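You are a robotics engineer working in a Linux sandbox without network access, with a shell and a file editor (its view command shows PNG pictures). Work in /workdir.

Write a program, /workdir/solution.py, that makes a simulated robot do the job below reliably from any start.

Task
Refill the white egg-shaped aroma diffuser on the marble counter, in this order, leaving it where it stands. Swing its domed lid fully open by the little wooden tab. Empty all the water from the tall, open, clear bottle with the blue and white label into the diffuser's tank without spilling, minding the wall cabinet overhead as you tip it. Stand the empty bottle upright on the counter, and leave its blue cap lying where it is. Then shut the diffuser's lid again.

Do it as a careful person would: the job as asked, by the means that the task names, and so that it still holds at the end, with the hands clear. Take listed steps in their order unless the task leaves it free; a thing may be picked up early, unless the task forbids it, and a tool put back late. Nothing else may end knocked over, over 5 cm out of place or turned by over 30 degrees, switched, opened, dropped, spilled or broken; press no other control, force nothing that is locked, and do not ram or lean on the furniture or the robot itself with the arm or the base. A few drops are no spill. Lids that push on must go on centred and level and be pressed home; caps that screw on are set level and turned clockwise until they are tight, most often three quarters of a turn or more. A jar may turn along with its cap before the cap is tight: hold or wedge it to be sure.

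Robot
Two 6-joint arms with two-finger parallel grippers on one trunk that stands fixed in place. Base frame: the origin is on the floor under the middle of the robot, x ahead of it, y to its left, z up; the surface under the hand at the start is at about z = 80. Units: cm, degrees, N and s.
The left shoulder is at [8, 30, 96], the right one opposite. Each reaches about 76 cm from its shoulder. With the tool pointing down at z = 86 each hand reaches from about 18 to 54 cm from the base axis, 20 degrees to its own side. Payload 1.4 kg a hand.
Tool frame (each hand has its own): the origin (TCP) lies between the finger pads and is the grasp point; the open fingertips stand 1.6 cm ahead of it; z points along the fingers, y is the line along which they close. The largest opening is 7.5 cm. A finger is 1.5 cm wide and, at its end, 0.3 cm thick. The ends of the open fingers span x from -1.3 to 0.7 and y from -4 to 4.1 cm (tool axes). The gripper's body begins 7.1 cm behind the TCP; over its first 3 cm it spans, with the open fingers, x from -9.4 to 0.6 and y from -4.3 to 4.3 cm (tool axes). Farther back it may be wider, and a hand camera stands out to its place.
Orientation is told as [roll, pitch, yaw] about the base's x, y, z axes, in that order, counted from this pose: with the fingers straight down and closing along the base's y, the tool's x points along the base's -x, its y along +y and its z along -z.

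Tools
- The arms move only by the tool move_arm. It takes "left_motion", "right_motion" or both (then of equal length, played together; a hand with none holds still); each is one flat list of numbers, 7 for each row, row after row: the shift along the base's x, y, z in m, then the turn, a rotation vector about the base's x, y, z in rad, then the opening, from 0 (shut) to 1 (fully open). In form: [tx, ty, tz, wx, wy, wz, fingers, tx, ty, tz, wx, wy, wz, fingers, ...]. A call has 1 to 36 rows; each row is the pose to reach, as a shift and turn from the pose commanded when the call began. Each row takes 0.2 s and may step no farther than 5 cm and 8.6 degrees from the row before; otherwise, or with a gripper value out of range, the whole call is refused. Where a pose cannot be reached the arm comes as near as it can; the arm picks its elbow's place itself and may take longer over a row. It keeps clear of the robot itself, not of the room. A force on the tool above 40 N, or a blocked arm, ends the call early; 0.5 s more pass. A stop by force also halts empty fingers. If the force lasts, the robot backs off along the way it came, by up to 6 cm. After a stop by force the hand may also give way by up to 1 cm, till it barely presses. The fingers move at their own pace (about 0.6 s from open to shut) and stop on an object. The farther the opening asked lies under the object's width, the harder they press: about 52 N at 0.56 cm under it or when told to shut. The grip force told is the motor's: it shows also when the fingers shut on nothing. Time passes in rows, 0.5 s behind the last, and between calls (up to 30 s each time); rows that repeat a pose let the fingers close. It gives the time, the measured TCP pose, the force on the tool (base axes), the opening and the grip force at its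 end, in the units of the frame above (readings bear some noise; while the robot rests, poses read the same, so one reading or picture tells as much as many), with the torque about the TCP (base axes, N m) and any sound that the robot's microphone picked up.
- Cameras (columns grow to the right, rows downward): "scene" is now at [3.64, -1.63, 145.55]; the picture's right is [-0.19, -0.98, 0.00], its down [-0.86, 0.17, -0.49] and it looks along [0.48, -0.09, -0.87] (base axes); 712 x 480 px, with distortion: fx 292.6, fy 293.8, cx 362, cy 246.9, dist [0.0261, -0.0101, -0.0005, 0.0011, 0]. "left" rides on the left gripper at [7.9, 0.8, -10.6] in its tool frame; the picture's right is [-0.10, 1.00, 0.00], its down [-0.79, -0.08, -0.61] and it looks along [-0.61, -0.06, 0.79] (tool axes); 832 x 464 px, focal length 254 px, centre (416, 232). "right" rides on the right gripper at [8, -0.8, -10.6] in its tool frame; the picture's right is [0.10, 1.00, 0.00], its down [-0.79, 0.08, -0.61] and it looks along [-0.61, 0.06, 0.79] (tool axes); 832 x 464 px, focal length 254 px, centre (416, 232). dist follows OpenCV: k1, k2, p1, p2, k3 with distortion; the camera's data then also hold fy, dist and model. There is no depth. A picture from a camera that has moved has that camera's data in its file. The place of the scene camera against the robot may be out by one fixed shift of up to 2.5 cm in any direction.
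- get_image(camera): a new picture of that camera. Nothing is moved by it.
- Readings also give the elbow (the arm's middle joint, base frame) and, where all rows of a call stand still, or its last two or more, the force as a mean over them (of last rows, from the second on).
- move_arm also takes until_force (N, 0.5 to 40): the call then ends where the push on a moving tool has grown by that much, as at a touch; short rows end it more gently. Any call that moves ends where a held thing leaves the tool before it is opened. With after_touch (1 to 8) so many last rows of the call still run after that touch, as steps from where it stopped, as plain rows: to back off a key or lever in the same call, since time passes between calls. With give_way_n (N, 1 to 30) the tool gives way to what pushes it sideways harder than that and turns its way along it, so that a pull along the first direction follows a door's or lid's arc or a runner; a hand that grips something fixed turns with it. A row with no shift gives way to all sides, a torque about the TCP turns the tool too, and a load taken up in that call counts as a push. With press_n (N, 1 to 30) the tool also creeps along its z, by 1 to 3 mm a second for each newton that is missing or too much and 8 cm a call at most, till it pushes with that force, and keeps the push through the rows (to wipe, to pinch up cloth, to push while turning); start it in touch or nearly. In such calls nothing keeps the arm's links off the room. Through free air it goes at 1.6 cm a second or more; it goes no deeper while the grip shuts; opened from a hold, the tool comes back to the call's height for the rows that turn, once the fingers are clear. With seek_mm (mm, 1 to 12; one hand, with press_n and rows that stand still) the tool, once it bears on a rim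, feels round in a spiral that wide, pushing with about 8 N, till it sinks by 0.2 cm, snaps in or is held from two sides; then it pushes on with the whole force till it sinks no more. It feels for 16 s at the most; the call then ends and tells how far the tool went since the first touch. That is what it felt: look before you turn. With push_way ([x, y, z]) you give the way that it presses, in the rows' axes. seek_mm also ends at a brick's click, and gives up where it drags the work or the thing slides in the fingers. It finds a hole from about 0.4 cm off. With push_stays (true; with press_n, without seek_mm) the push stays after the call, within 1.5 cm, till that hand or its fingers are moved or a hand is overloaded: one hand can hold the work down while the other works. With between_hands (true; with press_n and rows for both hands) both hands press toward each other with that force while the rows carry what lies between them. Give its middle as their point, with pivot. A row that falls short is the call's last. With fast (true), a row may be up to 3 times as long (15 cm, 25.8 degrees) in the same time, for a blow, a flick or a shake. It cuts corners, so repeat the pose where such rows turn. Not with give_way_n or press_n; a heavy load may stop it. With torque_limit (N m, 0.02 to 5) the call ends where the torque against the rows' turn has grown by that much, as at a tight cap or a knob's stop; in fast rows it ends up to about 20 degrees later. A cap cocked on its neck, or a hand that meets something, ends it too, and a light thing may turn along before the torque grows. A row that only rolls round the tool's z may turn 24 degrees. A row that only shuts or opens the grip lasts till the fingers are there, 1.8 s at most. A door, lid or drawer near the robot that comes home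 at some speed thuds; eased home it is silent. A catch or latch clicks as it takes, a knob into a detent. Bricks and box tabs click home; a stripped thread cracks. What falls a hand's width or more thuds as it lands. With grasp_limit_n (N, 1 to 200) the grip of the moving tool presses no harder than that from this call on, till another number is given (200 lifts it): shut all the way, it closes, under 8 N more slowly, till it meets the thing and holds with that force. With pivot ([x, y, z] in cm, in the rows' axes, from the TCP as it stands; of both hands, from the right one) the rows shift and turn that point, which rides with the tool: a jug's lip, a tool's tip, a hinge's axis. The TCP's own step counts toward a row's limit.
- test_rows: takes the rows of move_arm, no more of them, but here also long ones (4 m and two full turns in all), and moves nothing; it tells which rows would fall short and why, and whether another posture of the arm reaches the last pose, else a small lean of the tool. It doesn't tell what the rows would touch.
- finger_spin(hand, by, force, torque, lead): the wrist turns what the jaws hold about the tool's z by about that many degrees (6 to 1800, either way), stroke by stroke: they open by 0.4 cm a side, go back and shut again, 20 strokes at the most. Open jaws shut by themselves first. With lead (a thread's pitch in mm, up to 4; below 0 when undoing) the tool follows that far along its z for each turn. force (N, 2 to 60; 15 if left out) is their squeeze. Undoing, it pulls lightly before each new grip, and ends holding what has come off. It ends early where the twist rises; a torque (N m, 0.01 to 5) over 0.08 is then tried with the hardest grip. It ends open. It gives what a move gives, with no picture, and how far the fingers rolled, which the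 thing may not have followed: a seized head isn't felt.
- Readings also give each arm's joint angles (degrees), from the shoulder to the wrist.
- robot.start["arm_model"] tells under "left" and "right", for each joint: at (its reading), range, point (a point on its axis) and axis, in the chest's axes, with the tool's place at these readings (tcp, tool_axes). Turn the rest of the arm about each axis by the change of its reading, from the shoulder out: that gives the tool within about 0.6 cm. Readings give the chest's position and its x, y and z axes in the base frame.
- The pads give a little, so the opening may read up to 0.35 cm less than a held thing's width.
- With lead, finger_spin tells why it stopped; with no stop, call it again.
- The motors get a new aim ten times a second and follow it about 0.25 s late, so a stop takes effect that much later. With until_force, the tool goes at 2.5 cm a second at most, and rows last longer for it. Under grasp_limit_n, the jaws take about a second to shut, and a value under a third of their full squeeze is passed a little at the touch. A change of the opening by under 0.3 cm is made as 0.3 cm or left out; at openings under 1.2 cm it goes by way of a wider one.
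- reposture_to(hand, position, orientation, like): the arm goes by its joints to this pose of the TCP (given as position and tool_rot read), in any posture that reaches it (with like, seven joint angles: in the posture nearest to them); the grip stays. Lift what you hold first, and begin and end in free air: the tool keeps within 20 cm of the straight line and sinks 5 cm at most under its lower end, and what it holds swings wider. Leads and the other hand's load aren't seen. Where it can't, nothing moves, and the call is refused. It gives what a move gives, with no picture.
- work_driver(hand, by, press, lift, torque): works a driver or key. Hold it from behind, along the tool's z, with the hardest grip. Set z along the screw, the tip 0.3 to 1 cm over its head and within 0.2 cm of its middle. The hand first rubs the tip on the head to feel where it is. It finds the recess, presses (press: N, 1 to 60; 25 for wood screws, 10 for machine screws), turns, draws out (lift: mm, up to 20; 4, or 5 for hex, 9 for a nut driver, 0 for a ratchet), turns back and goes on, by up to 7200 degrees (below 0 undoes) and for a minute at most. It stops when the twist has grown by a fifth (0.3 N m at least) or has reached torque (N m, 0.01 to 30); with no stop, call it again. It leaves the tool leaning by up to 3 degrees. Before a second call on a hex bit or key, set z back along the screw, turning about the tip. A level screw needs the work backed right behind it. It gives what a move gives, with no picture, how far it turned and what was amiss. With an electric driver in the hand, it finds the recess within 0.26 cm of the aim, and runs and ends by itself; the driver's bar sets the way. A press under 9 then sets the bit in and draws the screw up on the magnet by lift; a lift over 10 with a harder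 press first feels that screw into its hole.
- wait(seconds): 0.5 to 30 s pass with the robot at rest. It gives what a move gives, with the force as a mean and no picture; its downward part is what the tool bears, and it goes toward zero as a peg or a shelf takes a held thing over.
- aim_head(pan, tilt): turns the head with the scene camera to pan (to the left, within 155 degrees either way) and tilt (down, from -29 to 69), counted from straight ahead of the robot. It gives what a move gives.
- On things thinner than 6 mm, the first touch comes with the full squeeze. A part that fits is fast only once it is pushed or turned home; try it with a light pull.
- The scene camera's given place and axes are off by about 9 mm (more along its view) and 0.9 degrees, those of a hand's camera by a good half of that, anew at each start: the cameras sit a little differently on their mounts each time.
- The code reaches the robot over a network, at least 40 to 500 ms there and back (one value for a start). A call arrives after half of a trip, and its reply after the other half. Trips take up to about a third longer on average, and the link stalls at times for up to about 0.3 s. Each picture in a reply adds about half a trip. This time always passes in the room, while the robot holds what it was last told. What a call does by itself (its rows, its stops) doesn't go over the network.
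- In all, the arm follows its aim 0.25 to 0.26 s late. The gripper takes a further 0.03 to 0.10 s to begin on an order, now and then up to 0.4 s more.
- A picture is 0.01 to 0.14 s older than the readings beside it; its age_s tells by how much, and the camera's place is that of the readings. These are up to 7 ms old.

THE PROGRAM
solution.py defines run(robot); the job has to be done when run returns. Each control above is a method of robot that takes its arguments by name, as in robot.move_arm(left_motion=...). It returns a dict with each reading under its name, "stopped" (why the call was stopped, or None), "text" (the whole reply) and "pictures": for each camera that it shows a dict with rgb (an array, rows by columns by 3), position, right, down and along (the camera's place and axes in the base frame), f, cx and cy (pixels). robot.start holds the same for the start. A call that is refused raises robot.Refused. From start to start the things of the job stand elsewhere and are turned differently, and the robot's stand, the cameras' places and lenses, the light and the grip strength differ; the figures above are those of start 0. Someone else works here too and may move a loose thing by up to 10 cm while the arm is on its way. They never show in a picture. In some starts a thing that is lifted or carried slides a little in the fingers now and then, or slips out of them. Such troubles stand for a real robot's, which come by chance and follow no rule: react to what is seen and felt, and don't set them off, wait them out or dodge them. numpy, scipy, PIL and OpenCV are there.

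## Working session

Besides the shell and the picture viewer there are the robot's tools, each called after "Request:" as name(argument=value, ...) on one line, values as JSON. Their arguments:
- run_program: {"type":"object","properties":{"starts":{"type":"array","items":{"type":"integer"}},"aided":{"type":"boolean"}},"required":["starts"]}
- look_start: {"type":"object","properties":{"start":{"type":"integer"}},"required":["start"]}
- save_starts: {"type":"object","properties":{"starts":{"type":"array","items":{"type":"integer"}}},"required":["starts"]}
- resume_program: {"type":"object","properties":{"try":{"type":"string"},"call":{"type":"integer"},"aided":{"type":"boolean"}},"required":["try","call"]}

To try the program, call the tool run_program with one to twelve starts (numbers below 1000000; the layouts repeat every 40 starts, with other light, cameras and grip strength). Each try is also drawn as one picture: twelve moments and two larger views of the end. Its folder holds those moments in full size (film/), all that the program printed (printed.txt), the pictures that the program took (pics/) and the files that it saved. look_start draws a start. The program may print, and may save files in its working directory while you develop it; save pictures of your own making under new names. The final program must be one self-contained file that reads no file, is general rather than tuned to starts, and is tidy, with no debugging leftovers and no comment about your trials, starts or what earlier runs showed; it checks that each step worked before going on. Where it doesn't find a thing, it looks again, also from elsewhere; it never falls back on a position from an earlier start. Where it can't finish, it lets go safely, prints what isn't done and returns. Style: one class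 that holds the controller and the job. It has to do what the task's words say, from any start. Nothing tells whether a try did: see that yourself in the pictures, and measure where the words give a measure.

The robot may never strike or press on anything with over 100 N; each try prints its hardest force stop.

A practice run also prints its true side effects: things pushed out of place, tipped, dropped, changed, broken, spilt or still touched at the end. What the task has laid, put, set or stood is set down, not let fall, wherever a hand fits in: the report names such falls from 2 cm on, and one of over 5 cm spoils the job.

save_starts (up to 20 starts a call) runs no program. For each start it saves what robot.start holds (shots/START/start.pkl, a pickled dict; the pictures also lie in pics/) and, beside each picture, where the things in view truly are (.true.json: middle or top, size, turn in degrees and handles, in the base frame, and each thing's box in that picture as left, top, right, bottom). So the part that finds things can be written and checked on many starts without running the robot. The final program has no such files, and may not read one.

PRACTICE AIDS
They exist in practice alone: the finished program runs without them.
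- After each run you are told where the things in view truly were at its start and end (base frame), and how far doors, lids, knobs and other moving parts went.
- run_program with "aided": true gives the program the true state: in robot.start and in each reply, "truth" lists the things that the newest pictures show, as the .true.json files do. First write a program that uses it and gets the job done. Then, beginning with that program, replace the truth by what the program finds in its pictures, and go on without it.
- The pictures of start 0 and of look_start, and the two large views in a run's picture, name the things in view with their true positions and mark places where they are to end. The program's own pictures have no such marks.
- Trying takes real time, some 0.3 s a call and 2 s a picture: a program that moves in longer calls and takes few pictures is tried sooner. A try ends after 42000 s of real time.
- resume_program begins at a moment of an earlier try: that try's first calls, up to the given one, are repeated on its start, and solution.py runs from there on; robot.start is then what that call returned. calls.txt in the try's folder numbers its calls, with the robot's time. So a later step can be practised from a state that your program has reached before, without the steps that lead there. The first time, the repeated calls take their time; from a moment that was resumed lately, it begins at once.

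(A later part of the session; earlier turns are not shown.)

```bash
cd /workdir; cat src/20_motion.py src/30_plan.py
```

```text
    # ------------------------------------------------------------------ moving

    def read(self, reply):
        for hand in HANDS:
            axes = Rotation.from_euler("xyz", reply[hand + "_tool_rot"], degrees=True).as_matrix() @ TOOL_DOWN
            told = np.radians(np.delete(reply[hand + "_joint angles"], 2))
            exact = inverse(hand, np.array(reply[hand + "_position"]), axes)
            self.joints[hand] = exact if np.abs(exact - told).max() < 0.25 * DEG else told
            self.width[hand] = reply[hand + "_gripper_width"]
            self.force[hand] = np.array(reply[hand + "_contact_force"])

    def send(self, hand, path, **options):
        """Command a row for each posture; tell whether all of them ran."""
        while len(path):
            start, aim = forward(hand, self.command[hand]), forward(hand, path)
            turns = turn_vector(aim.axes @ start.axes.T)
            count = min(36, np.argmax(np.r_[np.linalg.norm(turns, axis=1), math.pi] > 110 * DEG))
            rows = np.column_stack([(aim.tcp - start.tcp) / 100, turns, np.full(len(path), self.opening[hand] / FULL_OPENING)])
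            reply = self.robot.move_arm(**{hand + "_motion": rows[:count].ravel().tolist()}, **options)
            self.read(reply)
            if reply["stopped"] or "out of reach" in reply["text"]:
                self.command[hand] = self.joints[hand].copy()
                return False
            self.command[hand], path = path[count - 1], path[count:]
        return True

    def lead(self, hand, postures):
        """Go through some postures, one a row, leading each joint by its sag and its friction."""
        lead, rows = self.command[hand] - self.sag[hand] - self.joints[hand], []
        for posture, step in zip(postures, np.diff(postures, axis=0, prepend=self.joints[hand][None])):
            lead = np.clip(lead + 4 * step, -friction(posture), friction(posture))
            rows.append(np.clip(posture + self.sag[hand] + lead, JOINT_LOW - 3 * DEG, JOINT_HIGH + 3 * DEG))
        if not self.send(hand, np.array([(self.command[hand] + rows[0]) / 2] + rows)):
            self.give_way(hand)

    def give_way(self, hand):
        """Take the push off an arm that something holds back, and remember where that was."""
        self.stops[hand].append(self.joints[hand].copy())
        self.sag[hand] = np.zeros(6)
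        self.send(hand, np.linspace(self.command[hand], self.joints[hand], 5)[1:])
        raise Trouble(f"the {hand} arm was held back on its way")

    def follow(self, hand, path, speed=15.0):
        """Go through some postures at up to that many cm a second."""
        path = np.vstack([self.joints[hand], path])
        path = along(path, np.linspace(0, 1, 20 * len(path) - 19))
        arm = forward(hand, path)
        turns = np.linalg.norm(turn_vector(arm.axes[1:] @ arm.axes[:-1].transpose(0, 2, 1)), axis=1)
        steps = np.maximum(np.linalg.norm(np.diff(arm.tcp, axis=0), axis=1), turns * 28)
        reach = np.r_[0, np.cumsum(steps + 1e-9)]
        count = math.ceil(reach[-1] / (0.2 * speed)) + 2
        pace = np.minimum(np.minimum(np.arange(count), np.arange(count)[::-1]) + 1, 3)
        self.lead(hand, along(path, np.interp(np.cumsum(pace) / pace.sum() * reach[-1], reach, np.linspace(0, 1, len(path)))))

    @staticmethod
    def apart(hand, one, another):
        return np.linalg.norm(forward(hand, one).tcp - forward(hand, another).tcp)

    def miss(self, hand, goal):
        return self.apart(hand, goal, self.joints[hand])

    def settle(self, hand, goal, tolerance=0.2):
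        """Correct a hand in free air till its readings show a posture."""
        for _ in range(3):
            if self.miss(hand, goal) < tolerance and np.abs(goal - self.joints[hand]).max() < 1.5 * DEG:
                return
            self.note_sag(hand)
            self.follow(hand, goal, 4.0)

    def note_sag(self, hand, limit=3.5):
        """Put what friction can't explain of the joints' lag down to the load, up to a limit in cm."""
        q = self.joints[hand]
        self.sag[hand] = np.clip(self.sag[hand], self.command[hand] - q - friction(q), self.command[hand] - q + friction(q))
        if self.miss(hand, q + self.sag[hand]) > limit or np.abs(self.sag[hand]).max() > 2 * DEG * limit:
            self.give_way(hand)

    def push(self, hand, path, tries, speed=4.0):
        """Follow a short path against a resistance, pushing harder as long as the hand stays behind."""
        goal = forward(hand, path[-1]).tcp
        way = unit(goal - forward(hand, path[0]).tcp)
        for _ in range(tries):
            self.follow(hand, path, speed)
            path = path[-1:]
            self.note("push", hand, 0, path[0])
            if (goal - forward(hand, self.joints[hand]).tcp) @ way < 0.8:
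                break
            self.note_sag(hand, 6.0)
        self.sag[hand] = np.zeros(6)

    def grip(self, hand, opening, **options):
        if opening != self.opening[hand]:
            self.opening[hand] = opening
            self.send(hand, np.tile(self.command[hand], (4, 1)), **options)

    # ------------------------------------------------------------------ clearance

    @staticmethod
    def spheres(arm, width, held=None):
        """Centres and radii of balls that together hold the arm, its hand and a bottle in it."""
        finger = FINGER_BALLS + [0, width / 2, 0, 0]
        balls = np.vstack([np.stack([finger, finger * [1, -1, 1, 1]], 1).reshape(-1, 4), HAND_BALLS])
        links = [(arm.knuckle + 4.5 * arm.motor, 3.5), (arm.knuckle + 7.5 * arm.motor, 3.8), (arm.elbow, 6.5),
                 (arm.wrist + 1.2 * arm.motor, 5.1), ((arm.wrist + arm.knuckle) / 2 + 2 * arm.motor, 3.5)]
        links += [(arm.elbow + (arm.wrist - arm.elbow) * t + 2.5 * (1 - t) * UP, 4.6) for t in (0.25, 0.45, 0.65, 0.85)]
        tcp, axes = arm.tcp[..., None, :], np.swapaxes(arm.axes, -1, -2)
        centres = [tcp + balls[:, :3] @ axes, np.stack([centre for centre, _ in links], -2)]
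        radii = [balls[:, 3], [radius for _, radius in links]]
        if held is not None:
            centres.append(tcp + (held[0] + BOTTLE_BALLS[:, :3] @ held[1].T) @ axes)
            radii.append(BOTTLE_BALLS[:, 3])
        return np.concatenate(centres, -2), np.concatenate(radii)

    def from_clutter(self, points):
        cells = np.moveaxis(points - MAP_CORNER, -1, 0)
        return map_coordinates(self.clutter, cells, order=1, mode="nearest")

    def from_lid(self, points, angle=None):
        origin, axes = self.lid(angle=angle)
        points = (points - origin) @ axes
        return np.minimum(profile_distance(DOME_PROFILE, points), box_distance(TAB_MIDDLE, TAB_HALF, points))

    def from_diffuser(self, points, angle=None):
        origin, axes = self.diffuser()
        body = (points - origin) @ axes
        return np.minimum.reduce([profile_distance(FOOT_PROFILE, body), profile_distance(BODY_PROFILE, body), self.from_lid(points, angle)])

    def gaps(self, hand, q, width=None, held=None, bottle=True, swinging=None, finger=0, pouring=False):
        """How clear the arm is of everything in each of these postures.

        held is the pose in the hand of a bottle yet to be taken; bottle=False leaves the bottle out;
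        swinging is the lid's angle while the fingertips, or that of one finger, work at it;
        pouring lets the bottle close to the tank.
        """
        held = self.bottle_in_hand() if held is None and bottle and self.holder == hand else held
        centres, radii = self.spheres(self.arm(hand, q), self.opening[hand] if width is None else width, held)
        wall, number = self.get("wall")[0], np.arange(len(radii))
        tips = (number < TIP_BALLS) & (finger * (-1) ** number >= 0)
        other = self.arm(OTHER[hand], self.joints[OTHER[hand]])
        cabinet = np.array([wall, 0, COUNTER + CABINET_HEIGHT + 40]), np.array([CABINET_DEPTH + 1, 90, 41])
        distances = [centres[..., 2] - COUNTER + 0.8, centres[..., 1] - self.side_wall,
                     wall - centres[..., 0] + np.where(tips, TILE_THICKNESS, -0.3), box_distance(*cabinet, centres),
                     *(box_distance(*box, np.abs(centres)) for box in TRUNK), self.from_clutter(centres),
                     np.linalg.norm(centres - (other.knuckle + other.tcp) / 2, axis=-1) - 13]
        if pouring:
            in_bottle = number >= len(radii) - len(BOTTLE_BALLS)
            distances += [self.from_diffuser(centres) + 9 * in_bottle, self.from_lid(centres) + 0.6 * in_bottle]
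        elif swinging is None:
            distances.append(self.from_diffuser(centres))
        else:
            distances.append(self.from_diffuser(centres, swinging) + 0.6 + 9 * tips)
        if bottle and held is None:
            foot, axes = self.bottle()
            distances.append(profile_distance(BOTTLE_PROFILE, (centres - foot) @ axes))
        return (np.minimum.reduce(distances) - radii).min(-1)

    def wariness(self, hand, q):
        """A cost for coming near the postures in which the arm has been stopped."""
        return sum(12 * np.exp(-(((q - stop) / (15 * DEG)) ** 2).sum(-1)) for stop in self.stops[hand])

    def strain(self, hand, q, **case):
        """The cost of postures: how near they come to things, to the ends of the joints and to a straight elbow."""
        stretch = np.maximum(2 - q[..., 2] / JOINT_LOW[2], 0)
        cost = shortfall(joint_room(q), 6 * DEG) + 4 * stretch ** 2 + self.wariness(hand, q)
        able = cost < 1000
        cost[able] += shortfall(self.gaps(hand, q[able], **case) - 0.5, 2.0, 1.6)
        return cost

    def route(self, hand, start, goal, spread, postures=lambda q: q):
        """Postures from start to goal, by way of two points chosen for a short and clear path."""
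        ends = np.array([start, goal])
        floor = min(0.8, self.gaps(hand, postures(ends)).min() - 0.3)
        for attempt in range(4):
            vias, width = along(ends, [1 / 3, 2 / 3]), np.array([spread, spread]) * (1 + 0.4 * attempt)
            for turn_of_search in range(9):
                tries = vias + width * self.random.normal(size=(200, 2, len(start)))
                tries[0] = vias
                lines = np.concatenate([np.tile(ends[:1], (200, 1, 1)), tries, np.tile(ends[1:], (200, 1, 1))], 1)
                q = postures(along(lines, np.linspace(0, 1, 31)))
                arm, gaps, room = forward(hand, q), self.gaps(hand, q), joint_room(q)
                steps = sum(np.linalg.norm(np.diff(p, axis=1), axis=-1) for p in (arm.tcp, arm.knuckle, 8 * q))
                worry = (1 + np.maximum(3 - gaps, 0) ** 2 + 60 * np.maximum(floor + 0.4 - gaps, 0)
                         + 600 * np.maximum(DEG - room, 0) + self.wariness(hand, q))
                order = np.argsort(((steps + 1) * np.maximum(worry[:, 1:], worry[:, :-1])).sum(1))
                vias, width = tries[order[0]], 0.3 * width + 0.6 * tries[order[:15]].std(0)
                if turn_of_search == 0 and order[0] == 0 and gaps[0].min() > 3:
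                    break
            q = postures(along(lines[order[0]], np.linspace(0, 1, 61)))
            if self.gaps(hand, q).min() > floor and joint_room(q).min() > min(0, joint_room(q[[0, -1]]).min() - 0.001):
                return q
        raise Trouble(f"no clear way for the {hand} arm")

    # ------------------------------------------------------------------ planning for the lid

    @staticmethod
    def on_tab(points, angle, way):
        """Where in the lid's frame each set of fingertip points bears on the tab, and how doubtful that is.

        way is 1 for the tab's underside and -1 for its top.
        """
        tip = np.tile(TAB_MIDDLE, (len(points), 1))

        def top(slack):
            outside = np.maximum(points[..., 0] + tip[:, :1] - TAB_MIDDLE[0] - TAB_HALF[0], np.abs(points[..., 1]) - TAB_HALF[1])
            return (way * points[..., 2] - 3 * np.maximum(outside - slack, 0)).max(1)

        for _ in range(4):
            tip[:, 2] = TAB_MIDDLE[2] - way * (TAB_HALF[2] + top(0))
            placed = points + tip[:, None]
            gap = profile_distance(DOME_PROFILE, placed).min(1)
            if angle < 20 * DEG:
                below = (placed - HINGE) @ about(1, -angle).T + HINGE
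                gap = np.minimum(gap, profile_distance(BODY_PROFILE, below).min(1))
            tip[:, 0] = np.clip(tip[:, 0] + 0.15 - gap, 4.4, 7.0)
        return tip, top(0.15) - top(-0.6) + 3 * np.maximum(0.05 - gap, 0)

    @staticmethod
    def on_dome(points, spot):
        """Where in the lid's frame each set of fingertip points bears on a spot of the dome, and how doubtful that is."""
        def top(slack):
            surface = np.interp(np.linalg.norm(points[..., :2] + spot, axis=-1) - slack, *DOME_PROFILE[::-1].T, right=0)
            return (surface - points[..., 2]).max(1)

        return np.outer(top(0), UP) + [*spot, 0], top(0.25) - top(-0.25)

    def on_lid(self, plan, axes, angle):
        """For each set of tool axes, the TCP at which the fingertips bear on the lid as planned, and how doubtful that is."""
        origin, lid_axes = self.lid(angle=angle)
        points = FINGERTIP_POINTS - FINGERTIP
        points[:, 1] *= plan.finger * points[:, 1] >= 0
        points = points @ np.swapaxes(lid_axes.T @ axes, -1, -2)
        tip, doubt = self.on_dome(points, plan.spot) if plan.spot else self.on_tab(points, angle, plan.way)
        return origin + tip @ lid_axes.T - axes @ plan.tip, doubt

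    def swing_costs(self, plan, axes, angle):
        """What it costs to push the lid as planned, at one of its angles, with each of some sets of tool axes."""
        hand, (origin, lid_axes) = plan.hand, self.lid(angle=angle)
        tip = [*plan.spot, DOME_PROFILE[2, 1]] if plan.spot else TAB_MIDDLE + [0.2, 0, -0.5 * plan.way]
        rough = self.solve(hand, origin + lid_axes @ tip - axes @ plan.tip, axes)
        able = (joint_room(rough) > -3 * DEG) & (plan.way * axes[:, :, 2] @ lid_axes[:, 2] > -0.8)
        costs = np.full(len(axes), 2000.0)
        if able.any():
            tcp, doubt = self.on_lid(plan, axes[able], angle)
            lid = max(angle, self.get("lid")[0]) if plan.way > 0 else angle
            costs[able] = (3 * doubt ** 2 + 1000 * (doubt > 2.2) + (np.linalg.norm(tcp - ARM_BASE[hand], axis=1) / 70) ** 3
                           + self.strain(hand, self.solve(hand, tcp, axes[able]), width=plan.opening, swinging=lid,
                                         finger=plan.finger, bottle=plan.bottle))
        return costs * (3 if angle == plan.angles[0] else 1)

    def plan_swing(self, start, end, bottle=True):
        """The hand, the touch and the hand's turn at each angle that best push the lid from start to end."""
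        way, plans = np.sign(end - start), []
        angles = np.linspace(start, end, math.ceil(abs(end - start) / (10.6 * DEG)) + 1)
        choices = np.radians(grid(np.arange(-72, 89, 8), np.arange(-16, 65, 8), np.arange(-108, 109, 12)))
        axes = tool_axes(*choices.reshape(-1, 3).T)
        for spot, finger in LIFTING if way > 0 else SHUTTING:
            for hand in HANDS:
                plan = SimpleNamespace(hand=hand, spot=spot, finger=finger, way=way, angles=angles, bottle=bottle,
                                       opening=abs(finger) * FULL_OPENING, tip=FINGERTIP + [0, finger * FULL_OPENING / 2, 0])
                layers = np.array([self.swing_costs(plan, axes, angle) for angle in angles])
                cells, plan.cost = cheapest_path(layers.reshape((-1,) + choices.shape[:-1]), [0.4, 0.4, 0.15])
                plan.turns = choices[tuple(cells.T)]
                plans.append(plan)
            plan = min(plans, key=lambda plan: plan.cost)
            if plan.cost < EASY:
                break
        plan.turns = smoothed(plan.turns, lambda turns: np.mean(
            [self.swing_costs(plan, tool_axes(*one[:, None]), angle) for one, angle in zip(turns, angles)]))
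        return plan

    def swing_postures(self, plan, angles, leads=0.0):
        """The postures of a swing at these angles of the lid, with the fingertips that far ahead of the touch."""
        postures = []
        for angle, lead in np.broadcast(angles, leads):
            at = np.clip((angle - plan.angles[0]) / (plan.angles[-1] - plan.angles[0]), 0, 1)
            axes = tool_axes(*along(plan.turns, [at]).T)
            tcp = self.on_lid(plan, axes, angle)[0] + lead * plan.way * self.lid(angle=angle)[1][:, 2]
            postures.append(self.solve(plan.hand, tcp, axes)[0])
        return np.array(postures)

    def fully_open(self):
        """The angle at which the lid meets its stop, or the wall if that comes first."""
        angles = np.linspace(LID_OPEN, math.pi / 2, 16)
        origin, axes = self.lid(angle=angles)
        reach = (origin[:, None] + revolve(DOME_PROFILE) @ np.swapaxes(axes, 1, 2))[..., 0].max(1)
        return angles[reach < self.get("wall")[0] + TILE_THICKNESS].max(initial=angles[-1])

    def way_out(self, hand, q, length=5.0):
        """The straight shift on which the fingers best get clear of the diffuser and the standing bottle."""
        arm, lengths = self.arm(hand, q), np.linspace(0, length, 9)[1:]
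        shifts = unit(self.random.normal(size=(500, 1, 3))) * lengths[:, None]
        fingers = FINGERTIP_POINTS + np.sign(FINGERTIP_POINTS) * [0, self.opening[hand] / 2, 0]
        points = arm.tcp + fingers @ arm.axes.T + shifts[..., None, :]
        foot, axes = self.bottle()
        free = np.minimum(self.from_diffuser(points), profile_distance(BOTTLE_PROFILE, (points - foot) @ axes)).min(-1)
        strain = self.strain(hand, self.solve(hand, arm.tcp + shifts, arm.axes), swinging=self.get("lid")[0], bottle=False)
        return shifts[np.argmax((free / (lengths + 0.6)).min(1) - 0.06 * strain.mean(1)), -1]

    def shifted(self, hand, q, shift, shares):
        """Postures at some shares of a straight shift of the tool."""
        arm = self.arm(hand, q)
        return self.solve(hand, arm.tcp + np.multiply.outer(shares, shift), arm.axes)

    # ------------------------------------------------------------------ planning for the bottle

    @staticmethod
    def held_by(grip):
        """The bottle's foot and axes in the hand that has taken it in one of the GRIPS."""
        axes = tool_axes(0, grip[0], 0).T
        return axes @ [0, 0, -grip[1]], axes

    def holding(self, hand, held, foot, axes):
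        """The postures that give a held bottle these poses."""
        tool = axes @ held[1].T
        return self.solve(hand, foot - rotate(tool, held[0]), tool)

    def beside(self, hand, held, foot, approach, share):
        """The postures that lie that share of an approach (heading, length, rise) short of holding an upright bottle."""
        share, axes = np.asarray(share)[..., None], about(2, approach[..., 0])
        shift = share ** 2 * approach[..., 2:] * UP - share * approach[..., 1:2] * axes[..., 0]
        return self.holding(hand, held, foot + shift, axes)

    def standing_costs(self, hand, held, places):
        """For each place on the counter, the cost and approach of the best way to take or leave the bottle there."""
        approaches = np.array([[heading * DEG, *way] for heading in range(-100, 101, 8) for way in APPROACHES])
        feet = np.column_stack([places, np.full(len(places), COUNTER)])[:, None]
        cost = sum(self.strain(hand, self.beside(hand, held, feet + lift * UP, approaches, share), width=FULL_OPENING, bottle=False)
                   for share, lift in ((0, 0), (0.5, 0), (1, 0), (0, LIFT)))
        cost += 0.5 * (self.beside(hand, held, feet, approaches, 0)[..., 4] - math.pi / 2) ** 2 + 0.7 * approaches[:, 2]
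        return cost.min(1), approaches[cost.argmin(1)]

    def pour_postures(self, hand, held, stages, choices):
        """Postures at rows of POUR, for choices of heading, way of tipping from it, extra height and shift aside."""
        tilt, short, height, carry, _ = np.moveaxis(stages, -1, 0)
        heading, side, extra, aside = np.moveaxis(choices, -1, 0)
        toward = about(2, heading + side)
        tipped = toward @ about(1, tilt)
        origin, axes = self.diffuser()
        offset = np.stack([-short - carry * extra, aside, height + extra], -1)
        lip = origin + axes @ (BODY_PROFILE[-1, 1] * UP) + rotate(toward, offset)
        return self.holding(hand, held, lip - tipped @ LIP, tipped @ about(2, -side))

    def plan_pour(self, hand, held):
        """The best way for this hand to tip the bottle over the open tank."""
        def costs(stage, choices):
            risk = choices[..., 2] * (1 + 0.2 * choices[..., 2]) + choices[..., 3] ** 2 + 0.4 * np.cos(choices[..., 1]) ** 2
            return risk * stage[4] + self.strain(
                hand, self.pour_postures(hand, held, stage, choices), width=2 * BOTTLE_RADIUS, held=held, pouring=True)

        choices = grid(np.radians(np.arange(-100, 101, 10)), np.radians(np.arange(-90, 91, 10)),
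                       [0, 1, 2.2, 4, 6], [-1.6, -0.8, 0, 0.8, 1.6])
        cells, cost = cheapest_path(np.array([costs(stage, choices) for stage in POUR]), [0.4, 0.4, 0.1, 0.2])
        path = smoothed(choices[tuple(cells.T)], lambda path: np.mean([costs(stage, one[None]) for stage, one in zip(POUR, path)]))
        overhang = ((PALM_HULL - held[0]) @ held[1][:, 2]).max() - BOTTLE_HEIGHT
        return SimpleNamespace(choices=path, cost=cost + 2 * max(overhang - 0.9, 0) ** 2)
```

```bash
cd /workdir; cat src/40_job.py; cat build.sh; cat dev/x3.py
```

```text
    # ------------------------------------------------------------------ getting about and looking

    def go(self, hand, goal, watching=()):
        """Take an empty hand to a posture, looking on the way whether some things have stayed put."""
        if np.abs(goal - self.joints[hand]).max() < 2 * DEG:
            return
        path = self.route(hand, self.joints[hand], goal, np.full(6, 14 * DEG))
        near = np.argmax([self.apart(hand, q, goal) < 10 for q in path]) if watching else 0
        if near:
            self.follow(hand, path[:near])
            for name in watching:
                self.confirm(name, "scene", hand, needed=False)
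        self.follow(hand, path[near:])

    def withdraw(self, hand, rest=REST):
        """Get an empty hand out from among the things and back to its rest."""
        q = self.joints[hand]
        if self.gaps(hand, q) < 1:
            self.follow(hand, self.shifted(hand, q, self.way_out(hand, q, 6.0), [0.5, 1]), 4.0)
        self.go(hand, rest)
        self.grip(hand, 0)

    def draw_back(self):
        """Learn enough of the room to leave the start, and lift the hands off the counter."""
        self.read(self.robot.aim_head(pan=LOOKS[0][0], tilt=LOOKS[0][1]))
        view = self.view("scene")
        self.search_walls(view)
        for name in THINGS:
            self.search(view, name)
        for hand in HANDS:
            arm = forward(hand, self.joints[hand])
            self.follow(hand, self.joints[hand] - [0, 9 / np.linalg.norm(arm.tcp - arm.shoulder), 0, 0, 0, 0])
            self.grip(hand, 0)

    def locate(self, name, views):
        """Find a thing in any of some pictures, where it was or elsewhere."""
        return any(find(view, name) for view in views for find in (self.track, self.search))

    def survey(self):
        """With the hands at rest, find the diffuser, its lid's angle, the bottle, the walls and all else that stands about."""
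        pan, tilt, turned = LOOKS[self.setbacks % len(LOOKS)]
        for hand in HANDS:
            self.withdraw(hand, REST + np.radians(turned))
        self.read(self.robot.aim_head(pan=pan, tilt=tilt))
        views = [self.view(camera) for camera in CAMERAS]
        for name in THINGS:
            self.unseen[name] = 0 if self.locate(name, views) else self.unseen[name] + 1
            done_without = name == "bottle" and self.emptied and self.unseen[name] >= len(LOOKS)
            if self.unseen[name] and not done_without:
                raise Trouble(f"the {name} is not to be seen")
        self.search_walls(views[0])
        doubts = self.cov.copy()
        for view in views[1:]:
            self.track(view, "diffuser")
        self.cov = doubts
        seen = self.search_lid(views)
        for view in views:
            self.track(view, "diffuser")
        self.map_clutter(views)
        self.note("survey", "right")
        if not seen:
            raise Trouble("the lid's tab is not to be seen")

    def confirm(self, name, *cameras, needed=True):
        """Make sure, by the first camera that shows it, that a thing is still where it was.

        Unless a sight of it is needed, a thing that is hidden from all of them passes too.
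        """
        place, views = getattr(self, name)()[0], []
        for camera in cameras:
            views.append(self.view(camera))
            if self.track(views[-1], name):
                if np.linalg.norm(getattr(self, name)()[0] - place) < 2:
                    return
                break
        else:
            if not needed and all(self.hides(view, name) for view in views):
                return
            any(self.search(view, name) for view in views + [self.view("scene")])
        raise Trouble(f"the {name} is not where it was")

    def close_in(self, hand, name, posture, tolerance):
        """Go to a posture that hangs on where a thing is, looking at the thing till the hand is there."""
        for _ in range(3):
            self.follow(hand, posture(), 4.0)
            self.settle(hand, posture())
            self.confirm(name, hand, "scene", OTHER[hand], needed=False)
            self.note("close in", hand, 0, posture())
            if self.miss(hand, posture()) < tolerance:
                return

    # ------------------------------------------------------------------ the lid

    def swing_lid(self, start, end, clearance, press):
        """Push the lid with the fingertips, from some cm clear of it at one angle to some cm beyond the touch at another."""
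        plan = self.plan_swing(start, end)
        hand, present = plan.hand, self.get("lid")[0]
        self.note("plan", plan)
        if plan.cost > FEASIBLE:
            raise Trouble("the lid is out of reach")

        def ready(angle=start):
            return self.swing_postures(plan, [angle], -clearance)[0]

        self.grip(hand, plan.opening)
        shift = self.way_out(hand, ready())
        self.go(hand, self.shifted(hand, ready(), shift, 1), THINGS)
        self.confirm("diffuser", hand, "scene", OTHER[hand])
        for share, tolerance in ((0.45, 0.4), (0, 0.22)):
            self.close_in(hand, "diffuser", lambda: self.shifted(hand, ready(), shift, share), tolerance)
        self.lid_touched = True
        self.loosen("diffuser", 0.25 * NUDGE["diffuser"])
        for last, angle in zip(plan.angles, plan.angles[1:]):
            path = self.swing_postures(plan, [(last + angle) / 2, angle])
            self.push(hand, path, 4, 4.0 if angle else 1.0)
            if plan.way * (angle - present) > 0 and not self.lid_follows([self.view(camera) for camera in CAMERAS], angle, plan.way):
                self.stops[hand].append(path[-1])
                raise Trouble("the fingertips came off the lid")
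        self.push(hand, self.swing_postures(plan, [end, end], [0, press]), 2, 1.5)
        self.follow(hand, ready(end), 4.0)
        self.follow(hand, self.shifted(hand, ready(end), self.way_out(hand, ready(end)), [0.5, 1]), 4.0)

    def open_lid(self):
        """Lift the lid by its tab; if it is ajar, the fingertips go in well under it."""
        self.swing_lid(max(self.get("lid")[0] - 18 * DEG, 0), min(self.fully_open() + 3 * DEG, LID_OPEN), 0.5, 0.4)

    def shut_lid(self):
        """Ease the lid home; one that was left just ajar is pressed harder."""
        angle = self.get("lid")[0]
        self.swing_lid(angle, 0.0, 0.6, 0.8 if angle > 20 * DEG else 2.0)

    # ------------------------------------------------------------------ the bottle

    def take_bottle(self):
        """Take the bottle with the hand and grip that also suit the pour, and lift it."""
        best = SimpleNamespace(cost=FEASIBLE, hand=None)
        for hand in HANDS:
            for held in map(self.held_by, GRIPS):
                (cost,), (approach,) = self.standing_costs(hand, held, self.bottle()[0][None, :2])
                if cost + 1 < best.cost:
                    pour_cost = self.plan_pour(hand, held).cost
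                    if cost + pour_cost < best.cost:
                        best = SimpleNamespace(cost=cost + pour_cost, hand=hand, held=held, approach=approach)
                        self.pour_cost = pour_cost
        self.note("plan", best)
        if best.hand is None:
            raise Trouble("no hand can both take and pour the bottle")
        hand, (heading, length, _) = best.hand, best.approach
        self.grip(hand, FULL_OPENING)
        self.go(hand, self.beside(hand, best.held, self.bottle()[0], best.approach, 1), ("bottle",))
        self.confirm("bottle", hand, "scene")
        for share, tolerance in ((3.9 / length, 0.4), (0, 0.35)):
            self.close_in(hand, "bottle", lambda: self.beside(hand, best.held, self.bottle()[0], best.approach, share), tolerance)
        self.grip(hand, 0, grasp_limit_n=SQUEEZE)
        self.read(self.robot.wait(seconds=0.5))
        tcp, tool = self.tool(hand)
        self.home = self.bottle()[0]
        self.holder, self.grip_axes = hand, tool.T @ about(2, heading)
        self.reset("bottle", [*((self.home - tcp) @ tool), 0, 0], [0.3, 0.3, 0.3, 2 * DEG, 2 * DEG])
        self.check_hold()
        self.lift_to(self.home + LIFT * UP, heading)
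        self.check_hold()
        self.note("lifted", hand)

    def check_hold(self):
        """Make sure that the bottle is in the fingers, and tell whether a camera sees how it sits there."""
        hand = self.holder
        if abs(self.width[hand] - 2 * BOTTLE_RADIUS) > 1.5:
            self.let_go()
            raise Trouble("the bottle is not in the fingers")
        self.loosen("bottle", 0.2 * SLIP)
        return any(self.track(self.view(camera), "bottle") for camera in (hand, "scene", OTHER[hand]))

    def let_go(self):
        hand, place = self.holder, self.bottle()[0]
        self.holder = None
        self.reset("bottle", [*place[:2], 0, 0, 0], np.multiply(BOTTLE_SPREAD, [0.2, 0.2, 1, 1, 1]))
        self.grip(hand, FULL_OPENING)
        self.sag[hand] = np.zeros(6)

    def lift_to(self, foot, heading, settle=True):
        """Raise or lower the bottle, upright, on a straight line."""
        hand = self.holder
        path = self.holding(hand, self.bottle_in_hand(), np.linspace(self.bottle()[0], foot, 4)[1:], about(2, heading))
        self.follow(hand, path, 3.0)
        if settle:
            self.settle(hand, path[-1], 0.25)

    def carry(self, foot, heading):
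        """Take the bottle, upright, to a place."""
        hand, held, (start, axes) = self.holder, self.bottle_in_hand(), self.bottle()
        path = self.route(hand, np.r_[start, math.atan2(axes[1, 0], axes[0, 0])], np.r_[foot, heading], [5, 5, 4, 0.25],
                          lambda p: self.holding(hand, held, p[..., :3], about(2, p[..., 3])))
        self.follow(hand, path, 8.0)
        self.check_hold()

    def pour(self):
        """Tip the bottle over the tank, stage by stage, till it has drained, and right it again."""
        hand = self.holder
        seen = self.check_hold()
        plan = self.plan_pour(hand, self.bottle_in_hand())
        self.note("plan", plan)
        if not seen or plan.cost > min(1.5 * self.pour_cost + 4 + 2 * self.setbacks, FEASIBLE):
            self.stand_bottle()
            raise Trouble("the bottle can't be poured as it is held")

        def postures(tilts):
            at = np.interp(tilts, POUR[:, 0], np.linspace(0, 1, len(POUR)))
            return self.pour_postures(hand, self.bottle_in_hand(), along(POUR, at), along(plan.choices, at))

        arm, reached = self.arm(hand, postures([0])[0]), 0.0
        self.carry(arm.tcp + arm.axes @ self.bottle_in_hand()[0], plan.choices[0, 0])
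        self.confirm("diffuser", hand, "scene", OTHER[hand])
        try:
            for tilt in DRY_TILTS:
                self.follow(hand, postures(np.linspace(reached, tilt, 11)[1:]), 6.0)
                reached = tilt
                if not self.check_hold():
                    raise Trouble("the bottle sits differently in the fingers")
                self.confirm("diffuser", "scene", OTHER[hand], hand, needed=False)
                self.settle(hand, postures([tilt])[0], 0.4)
                self.note("pour", hand, tilt / DEG, postures([tilt])[0])
            self.note_sag(hand)
            self.lead(hand, postures(WET_TILTS))
            self.read(self.robot.wait(seconds=3))
            self.note("pour", hand, 127, postures(WET_TILTS)[-1])
            self.emptied = self.check_hold() and self.bottle_tilt() > DRAINED
        finally:
            if self.holder:
                self.follow(hand, postures(np.linspace(self.bottle_tilt(), 0, 41)), 9.0)

    def stand_bottle(self):
        """Set the bottle down upright, where it stood or else on the nearest free spot, and draw the fingers off it."""
        hand = self.holder
        self.check_hold()
        foot, approach = self.choose_spot(hand)
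        heading = approach[0]
        self.carry(foot + LIFT * UP, heading)
        self.lift_to(foot + 1.2 * UP, heading)
        self.check_hold()
        self.lift_to(foot - 0.4 * UP, heading, settle=False)
        self.note("down", hand)
        held = self.bottle_in_hand()
        self.let_go()
        self.follow(hand, self.beside(hand, held, self.bottle()[0], approach, [0.25, 0.5, 0.75, 1]), 4.0)
        self.confirm("bottle", hand, "scene")
        self.note("stood", hand)

    def choose_spot(self, hand):
        places = self.home[:2] + grid(*[np.arange(-18, 19, 3.0)] * 2).reshape(-1, 2)
        balls = np.column_stack([places, np.full(len(places), COUNTER)])[:, None] + BOTTLE_BALLS[:, :3]
        plan = self.plan_swing(LID_OPEN, 0.0, bottle=False)
        centres, radii = self.spheres(self.arm(plan.hand, self.swing_postures(plan, plan.angles)), plan.opening)
        sweep = (np.linalg.norm(balls[:, :, None, None] - centres, axis=-1) - radii).min((2, 3))
        room = (np.minimum(self.from_clutter(balls) + 2, self.from_diffuser(balls)) - BOTTLE_BALLS[:, 3]).min(1)
        room = np.minimum(room, places[:, 0] - self.get("wall")[0] + COUNTER_DEPTH - BOTTLE_RADIUS + 2)
        costs, approaches = self.standing_costs(hand, self.bottle_in_hand(), places)
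        away = np.linalg.norm(places - self.home[:2], axis=1)
        costs += shortfall(room - 1, 3.0) + 2 * np.maximum(4 - (sweep - BOTTLE_BALLS[:, 3]).min(1), 0) ** 2 + 0.3 * away + 3 * (away > 0)
        best = np.argmin(costs)
        return np.r_[places[best], COUNTER], approaches[best]

    # ------------------------------------------------------------------ the job

    def next_step(self):
        angle = self.get("lid")[0]
        if self.holder:
            return self.stand_bottle if self.emptied else self.pour
        if not self.emptied:
            return self.take_bottle if angle > self.fully_open() - OPEN_WITHIN else self.open_lid
        return self.shut_lid if angle > SHUT_WITHIN else None

    def refill(self):
        """Take step after step, each chosen by what is seen, till the job is done or has failed too often."""
        self.attempt(self.draw_back)
        for _ in range(MOST_STEPS):
            if self.holder or self.attempt(self.survey):
                step = self.next_step()
                if step is None:
                    break
                self.attempt(step)
        else:
            self.give_up()
        self.report()

    def attempt(self, step, *arguments):
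        try:
            step(*arguments)
            return True
        except (Trouble, self.robot.Refused) as trouble:
            print(f"Setback: {trouble}.")
            self.note("setback", trouble)
            self.setbacks += 1
            return False

    def give_up(self):
        """Put down what is held, clear the hands away and see how things stand."""
        for _ in range(3):
            if self.holder:
                self.attempt(self.stand_bottle)
        if not self.holder:
            self.attempt(self.survey)

    def report(self):
        undone = [text for text, still in (("the bottle is not emptied", not self.emptied),
                                           ("the bottle is not seen standing", self.holder or self.unseen["bottle"]),
                                           ("the diffuser is not to be seen", self.unseen["diffuser"]),
                                           ("the lid is not shut", self.get("lid")[0] > SHUT_WITHIN)) if still]
        print(f"Not done: {', '.join(undone)}." if undone else "The diffuser is refilled and shut, and the bottle stands on the counter.")
#!/bin/bash
cd /workdir; cat src/*.py > dev/core.py; cat src/*.py "$@" > solution.py
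class Dev(DiffuserRefill):
    log=[]; hook=None
    def say(j,*a): j.log.append('[%d] '%getattr(j.robot,'i',0)+' '.join(map(str,a)))
    def note(j,tag,*a):
        rb=j.robot; T=rb.T
        if j.hook: j.hook(tag,*a)
        if tag in('mask','map'): return
        if tag=='behind': j.log[-1]+=' seen %.0f %.2f true %s'%(a[1][a[2].argmax()]/DEG,a[2].max(),T.get('aroma diffuser lid',{}).get('now')); return
        if tag=='setback': return j.say('SETBACK',a[0])
        if tag=='lid search':
            p,s,b=a; return j.say(tag,(p[b]/DEG).round(),'%.2f'%s[b])
        if tag in('track','search'):
            v,name,f=a; return j.say(tag,v.camera,name,'%d/%d'%(f.found[name],f.due[name]),'tab %d/%d'%(f.found['tab'],f.due['tab']),'' if j.shows(f,name) else 'NO')
        if tag=='plan':
            p=a[0]; return j.say(tag,getattr(p,'hand',''),*((p.spot,p.finger) if hasattr(p,'spot') else ()),'%.1f'%p.cost,(p.turns[[0,-1]]/DEG).round().tolist() if hasattr(p,'turns') else (p.choices[[0,7,8,9,11]]/[DEG,DEG,1,1]).round(1).tolist() if hasattr(p,'choices') else (p.held[0].round(1),(p.approach/[DEG,1,1]).round(1).tolist()) if p.hand else '')
        h,val,goal=(list(a)+[0,None])[:3] if len(a)==1 else a
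        f,A=j.bottle(); lag='' if goal is None else 'miss %s'%(forward(h,j.joints[h]).tcp-forward(h,goal).tcp).round(1)
        D=T.get('aroma diffuser',{}); B=T.get('distilled water bottle',{})
        j.say(tag,h[0],'%.0f'%val,'lid',T.get('aroma diffuser lid',{}).get('now'),'/%.0f'%(j.get('lid')[0]/DEG),'D',D.get('centre'),D.get('tilt'),'/',j.diffuser()[0][:2].round(1),
              'B',B.get('centre'),B.get('tilt'),'/',(f+9.4*A[:,2]).round(1),'%.0f'%(math.acos(min(A[2,2],1))/DEG),'w',j.width[h],lag,'sag%.1f'%np.abs(j.sag[h]/DEG).max(),'wall %.1f %.1f'%(j.get('wall')[0],j.side_wall) if tag=='survey' else '')
def run(robot):
    rb=Rec(robot); j=Dev(rb); j.log=[]
    try: j.refill()
    finally: rb.save(); open('notes.txt','w').write('\n'.join(j.log)+'\n')
```

```bash
cd /workdir; ls runs/028_start45; cat runs/028_start45/notes.txt | head -120 | cut -c1-220; cat dev/x_common.py; cat dev/lg.py
```

```text
calls.txt
film.png
log.pkl
notes.txt
printed.txt
solution.py
[2] search scene bottle 94/118 tab 0/0 
[2] lid search [-87.   0.] 0.42
[2] search scene diffuser 32/34 tab 7/8 
[12] track scene bottle 96/118 tab 7/8 
[12] track scene diffuser 31/33 tab 6/7 
[12] track right diffuser 24/32 tab 8/8 
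[12] track left diffuser 41/45 tab 0/2 
[12] lid search [-66.   0.] 0.93
[12] track scene diffuser 30/32 tab 6/7 
[12] track right diffuser 22/29 tab 7/7 
[12] track left diffuser 41/45 tab 0/2 
[12] survey r 0 lid -0.0 /0 D [68.8, -10.8, 85.5] 0 / [ 68.9 -10.6] B [52.8, -15.2, 89.4] 0 / [ 52.7 -15.   89.4] 0 w 0.0  sag0.0 wall 80.1 -54.5
[12] plan right None 0 1.7 [[16.0, 24.0, 84.0], [24.0, 32.0, 108.0]]
[14] track scene bottle 94/118 tab 6/7 
[15] track scene diffuser 29/32 tab 6/7 
[17] track right diffuser 70/94 tab 25/31 
[20] track right diffuser 68/102 tab 17/25 
[20] close in r 0 lid -0.0 /-0 D [68.8, -10.8, 85.5] 0 / [ 68.5 -10.5] B [53.4, -10.1, 89.4] 30 / [ 52.5 -14.9  89.4] 0 w 0.0 miss [ 0.  -0.1 -0.4] sag0.3 
[23] track right diffuser 83/94 tab 5/8 
[23] close in r 0 lid -0.0 /0 D [68.8, -10.8, 85.5] 0 / [ 68.4 -10.5] B [54.6, -3.3, 84.5] 83 / [ 52.5 -14.9  89.4] 0 w 0.0 miss [ 0.  -0.1 -0.1] sag0.7 
[24] push r 0 lid 6.0 /0 D [68.8, -10.8, 85.5] 0 / [ 68.4 -10.5] B [54.6, -3.3, 84.5] 83 / [ 52.5 -14.9  89.4] 0 w 0.0 miss [-0.2 -0.4 -0.8] sag0.7 
[25] push r 0 lid 8.9 /0 D [68.9, -10.8, 85.5] 0 / [ 68.4 -10.5] B [54.6, -3.3, 84.5] 83 / [ 52.5 -14.9  89.4] 0 w 0.0 miss [-0.1 -0.  -0.3] sag0.7  seen 8 1.08 true 8.9
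[29] push r 0 lid 17.0 /10 D [69.0, -10.8, 85.5] 0 / [ 68.4 -10.5] B [54.6, -3.3, 84.5] 83 / [ 52.5 -14.9  89.4] 0 w 0.0 miss [-0.1 -0.3 -0.6] sag0.0  seen 20 1.12 true 16.9
[33] push r 0 lid 25.6 /21 D [69.1, -10.8, 85.5] 0 / [ 68.4 -10.5] B [54.6, -3.3, 84.5] 83 / [ 52.5 -14.9  89.4] 0 w 0.0 miss [-0.1 -0.5 -0.7] sag0.0 
[34] push r 0 lid 31.1 /21 D [69.3, -10.8, 85.5] 0 / [ 68.4 -10.5] B [54.6, -3.3, 84.5] 83 / [ 52.5 -14.9  89.4] 0 w 0.0 miss [-0.  -0.1  0.1] sag0.4  seen 34 1.55 true 31.1
[38] push r 0 lid 36.2 /32 D [69.3, -10.8, 85.5] 0 / [ 68.4 -10.5] B [54.6, -3.3, 84.5] 83 / [ 52.5 -14.9  89.4] 0 w 0.0 miss [-0.  -0.6 -0.7] sag0.0 
[39] push r 0 lid 42.6 /32 D [69.4, -10.8, 85.6] 1 / [ 68.4 -10.5] B [54.6, -3.3, 84.5] 83 / [ 52.5 -14.9  89.4] 0 w 0.0 miss [0.  0.1 0.2] sag0.6  seen 46 1.56 true 42.6
[43] push r 0 lid 48.8 /42 D [69.4, -10.8, 85.5] 0 / [ 68.4 -10.5] B [54.6, -3.3, 84.5] 83 / [ 52.5 -14.9  89.4] 0 w 0.0 miss [-0.  -0.5 -0.6] sag0.0  seen 52 1.46 true 48.8
[47] push r 0 lid 61.6 /52 D [69.5, -10.8, 85.6] 1 / [ 68.4 -10.5] B [54.6, -3.3, 84.5] 83 / [ 52.5 -14.9  89.4] 0 w 0.0 miss [-0.1 -0.4 -0.8] sag0.0 
[48] push r 0 lid 65.9 /52 D [69.5, -10.8, 85.5] 0 / [ 68.4 -10.5] B [54.6, -3.3, 84.5] 83 / [ 52.5 -14.9  89.4] 0 w 0.0 miss [-0.2 -0.1 -0.3] sag0.4  seen 64 1.38 true 65.9
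[52] push r 0 lid 75.0 /63 D [69.4, -10.8, 85.5] 0 / [ 68.4 -10.5] B [54.6, -3.3, 84.5] 83 / [ 52.5 -14.9  89.4] 0 w 0.0 miss [ 0.1 -0.4 -0.4] sag0.0  seen 70 1.43 true 75.0
[56] push r 0 lid 85.6 /74 D [69.3, -10.7, 85.5] 0 / [ 68.4 -10.5] B [54.6, -3.3, 84.5] 83 / [ 52.5 -14.9  89.4] 0 w 0.0 miss [ 0.1 -0.3 -0.5] sag0.0  seen 82 1.33 true 85.6
[60] push r 0 lid 95.9 /84 D [69.3, -10.7, 85.5] 0 / [ 68.4 -10.5] B [54.6, -3.3, 84.5] 83 / [ 52.5 -14.9  89.4] 0 w 0.0 miss [ 0.1 -0.3 -0.5] sag0.0  seen 92 1.12 true 95.9
[64] push r 0 lid 105.0 /94 D [69.3, -10.7, 85.5] 0 / [ 68.4 -10.5] B [54.6, -3.3, 84.5] 83 / [ 52.5 -14.9  89.4] 0 w 0.0 miss [ 0.2 -0.4 -0.1] sag0.0  seen 102 0.60 true 105.0
[68] push r 0 lid 105.0 /105 D [69.3, -10.7, 85.5] 0 / [ 68.4 -10.5] B [54.6, -3.3, 84.5] 83 / [ 52.5 -14.9  89.4] 0 w 0.0 miss [ 0.3 -0.6 -0.1] sag0.0 
[75] track scene bottle 13/112 tab 7/9 NO
[75] search scene bottle 8/108 tab 0/0 NO
[75] track right bottle 31/119 tab 5/8 NO
[75] search right bottle 29/120 tab 0/0 NO
[75] track left bottle 12/116 tab 14/14 NO
[75] search left bottle 18/117 tab 0/0 NO
[75] SETBACK the bottle is not to be seen
[81] track scene bottle 16/116 tab 9/11 NO
[81] search scene bottle 4/109 tab 0/0 NO
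[81] track right bottle 35/123 tab 6/8 NO
[81] search right bottle 33/117 tab 0/0 NO
[81] track left bottle 19/113 tab 10/11 NO
[81] search left bottle 7/114 tab 0/0 NO
[81] SETBACK the bottle is not to be seen
[87] track scene bottle 13/112 tab 6/9 NO
[87] search scene bottle 6/110 tab 0/0 NO
[87] track right bottle 31/119 tab 6/8 NO
[87] search right bottle 16/90 tab 0/0 NO
[87] track left bottle 26/114 tab 11/12 NO
[87] search left bottle 7/94 tab 0/0 NO
[87] SETBACK the bottle is not to be seen
[93] track scene bottle 11/111 tab 7/9 NO
[93] search scene bottle 21/111 tab 0/0 NO
[93] track right bottle 34/120 tab 5/8 NO
[93] search right bottle 31/118 tab 0/0 NO
[93] track left bottle 18/116 tab 12/14 NO
[93] search left bottle 17/117 tab 0/0 NO
[93] SETBACK the bottle is not to be seen
[99] track scene bottle 18/117 tab 9/11 NO
[99] search scene bottle 8/109 tab 0/0 NO
[99] track right bottle 32/120 tab 6/8 NO
[99] search right bottle 15/111 tab 0/0 NO
[99] track left bottle 23/114 tab 11/11 NO
[99] search left bottle 8/115 tab 0/0 NO
[99] SETBACK the bottle is not to be seen
[105] track scene bottle 14/113 tab 7/9 NO
[105] search scene bottle 6/109 tab 0/0 NO
[105] track right bottle 38/124 tab 5/8 NO
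[105] search right bottle 14/89 tab 0/0 NO
[105] track left bottle 23/114 tab 9/12 NO
[105] search left bottle 25/116 tab 0/0 NO
[105] SETBACK the bottle is not to be seen
[111] track scene bottle 12/113 tab 8/9 NO
[111] search scene bottle 9/109 tab 0/0 NO
[111] track right bottle 34/122 tab 5/8 NO
[111] search right bottle 27/118 tab 0/0 NO
[111] track left bottle 15/117 tab 13/14 NO
[111] search left bottle 13/114 tab 0/0 NO
[111] SETBACK the bottle is not to be seen
[117] track scene bottle 10/113 tab 9/11 NO
[117] search scene bottle 8/109 tab 0/0 NO
[117] track right bottle 32/119 tab 6/8 NO
[117] search right bottle 16/112 tab 0/0 NO
[117] track left bottle 25/115 tab 11/11 NO
[117] search left bottle 6/114 tab 0/0 NO
[117] SETBACK the bottle is not to be seen
[123] track scene bottle 11/112 tab 7/9 NO
[123] search scene bottle 6/109 tab 0/0 NO
[123] track right bottle 35/120 tab 5/8 NO
[123] search right bottle 24/88 tab 0/0 NO
[123] track left bottle 21/113 tab 11/12 NO
[123] search left bottle 14/120 tab 0/0 NO
[123] SETBACK the bottle is not to be seen
[129] track scene bottle 11/111 tab 7/9 NO
[129] search scene bottle 7/108 tab 0/0 NO
[129] track right bottle 33/120 tab 5/8 NO
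[129] search right bottle 30/122 tab 0/0 NO
[129] track left bottle 14/115 tab 14/14 NO
[129] search left bottle 16/115 tab 0/0 NO
[129] SETBACK the bottle is not to be seen
[135] track scene bottle 9/114 tab 8/11 NO
[135] search scene bottle 6/108 tab 0/0 NO
[135] track right bottle 34/121 tab 6/8 NO
[135] search right bottle 18/112 tab 0/0 NO
[135] track left bottle 22/113 tab 11/11 NO
[135] search left bottle 17/116 tab 0/0 NO
[135] SETBACK the bottle is not to be seen
[141] track scene bottle 12/113 tab 7/9 NO
[141] search scene bottle 6/109 tab 0/0 NO
[141] track right bottle 36/120 tab 5/8 NO
[141] search right bottle 27/92 tab 0/0 NO
[141] track left bottle 21/113 tab 11/12 NO
[141] search left bottle 6/93 tab 0/0 NO
[141] SETBACK the bottle is not to be seen
[147] track scene bottle 14/113 tab 8/9 NO


import pickle
np.set_printoptions(precision=2, suppress=True, linewidth=170)
class Rec:
    def __init__(s, robot): s.r=robot; s.start=robot.start; s.Refused=robot.Refused; s.log=[('start',{},robot.start)]; s.T={}; s.take(robot.start); s.last=robot.start; s.i=0
    def take(s,rep):
        for t in rep.get('truth',[]): s.T[t['name']]=t
    def __getattr__(s,n):
        f=getattr(s.r,n)
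        def g(**kw):
            rep=f(**kw); s.log.append((n,kw,rep)); s.take(rep); s.i+=1
            if 'clock' in rep: s.last=rep
            if rep.get('stopped'): print('  STOPPED',s.i,n,rep['stopped'])
            if 'leant' in rep['text'] or 'out of reach' in rep['text']: print('  TEXT',s.i,rep['text'][:200])
            return rep
        return g
    def save(s): pickle.dump([(n,k,dict(r,pictures={c:{a:b for a,b in p.items() if a!='rgb'} for c,p in (r.get('pictures') or {}).items()})) for n,k,r in s.log],open('log.pkl','wb'))
import pickle,cv2,glob,numpy as np
import os,shutil
def log(run):
    if not os.path.isdir(f'/workdir/keep/{run}'): shutil.copytree(f'/workdir/runs/{run}'+'/pics',f'/workdir/keep/{run}')
    L=pickle.load(open(f'/workdir/runs/{run}/log.pkl','rb')); F=[f for f in sorted(glob.glob(f'/workdir/keep/{run}/*.png')) if '/000_' not in f]
    for i,(n,k,r) in enumerate(L):
        for c,p in r.get('pictures',{}).items():
            f=F.pop(0) if i else f'/workdir/keep/{run}/000_{c}.png'; assert c in f.split('/')[-1]
            if 'rgb' not in p: p['rgb']=np.ascontiguousarray(cv2.imread(f)[...,::-1])
            else: assert (p['rgb']==cv2.imread(f)[...,::-1]).all()
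    return L
```

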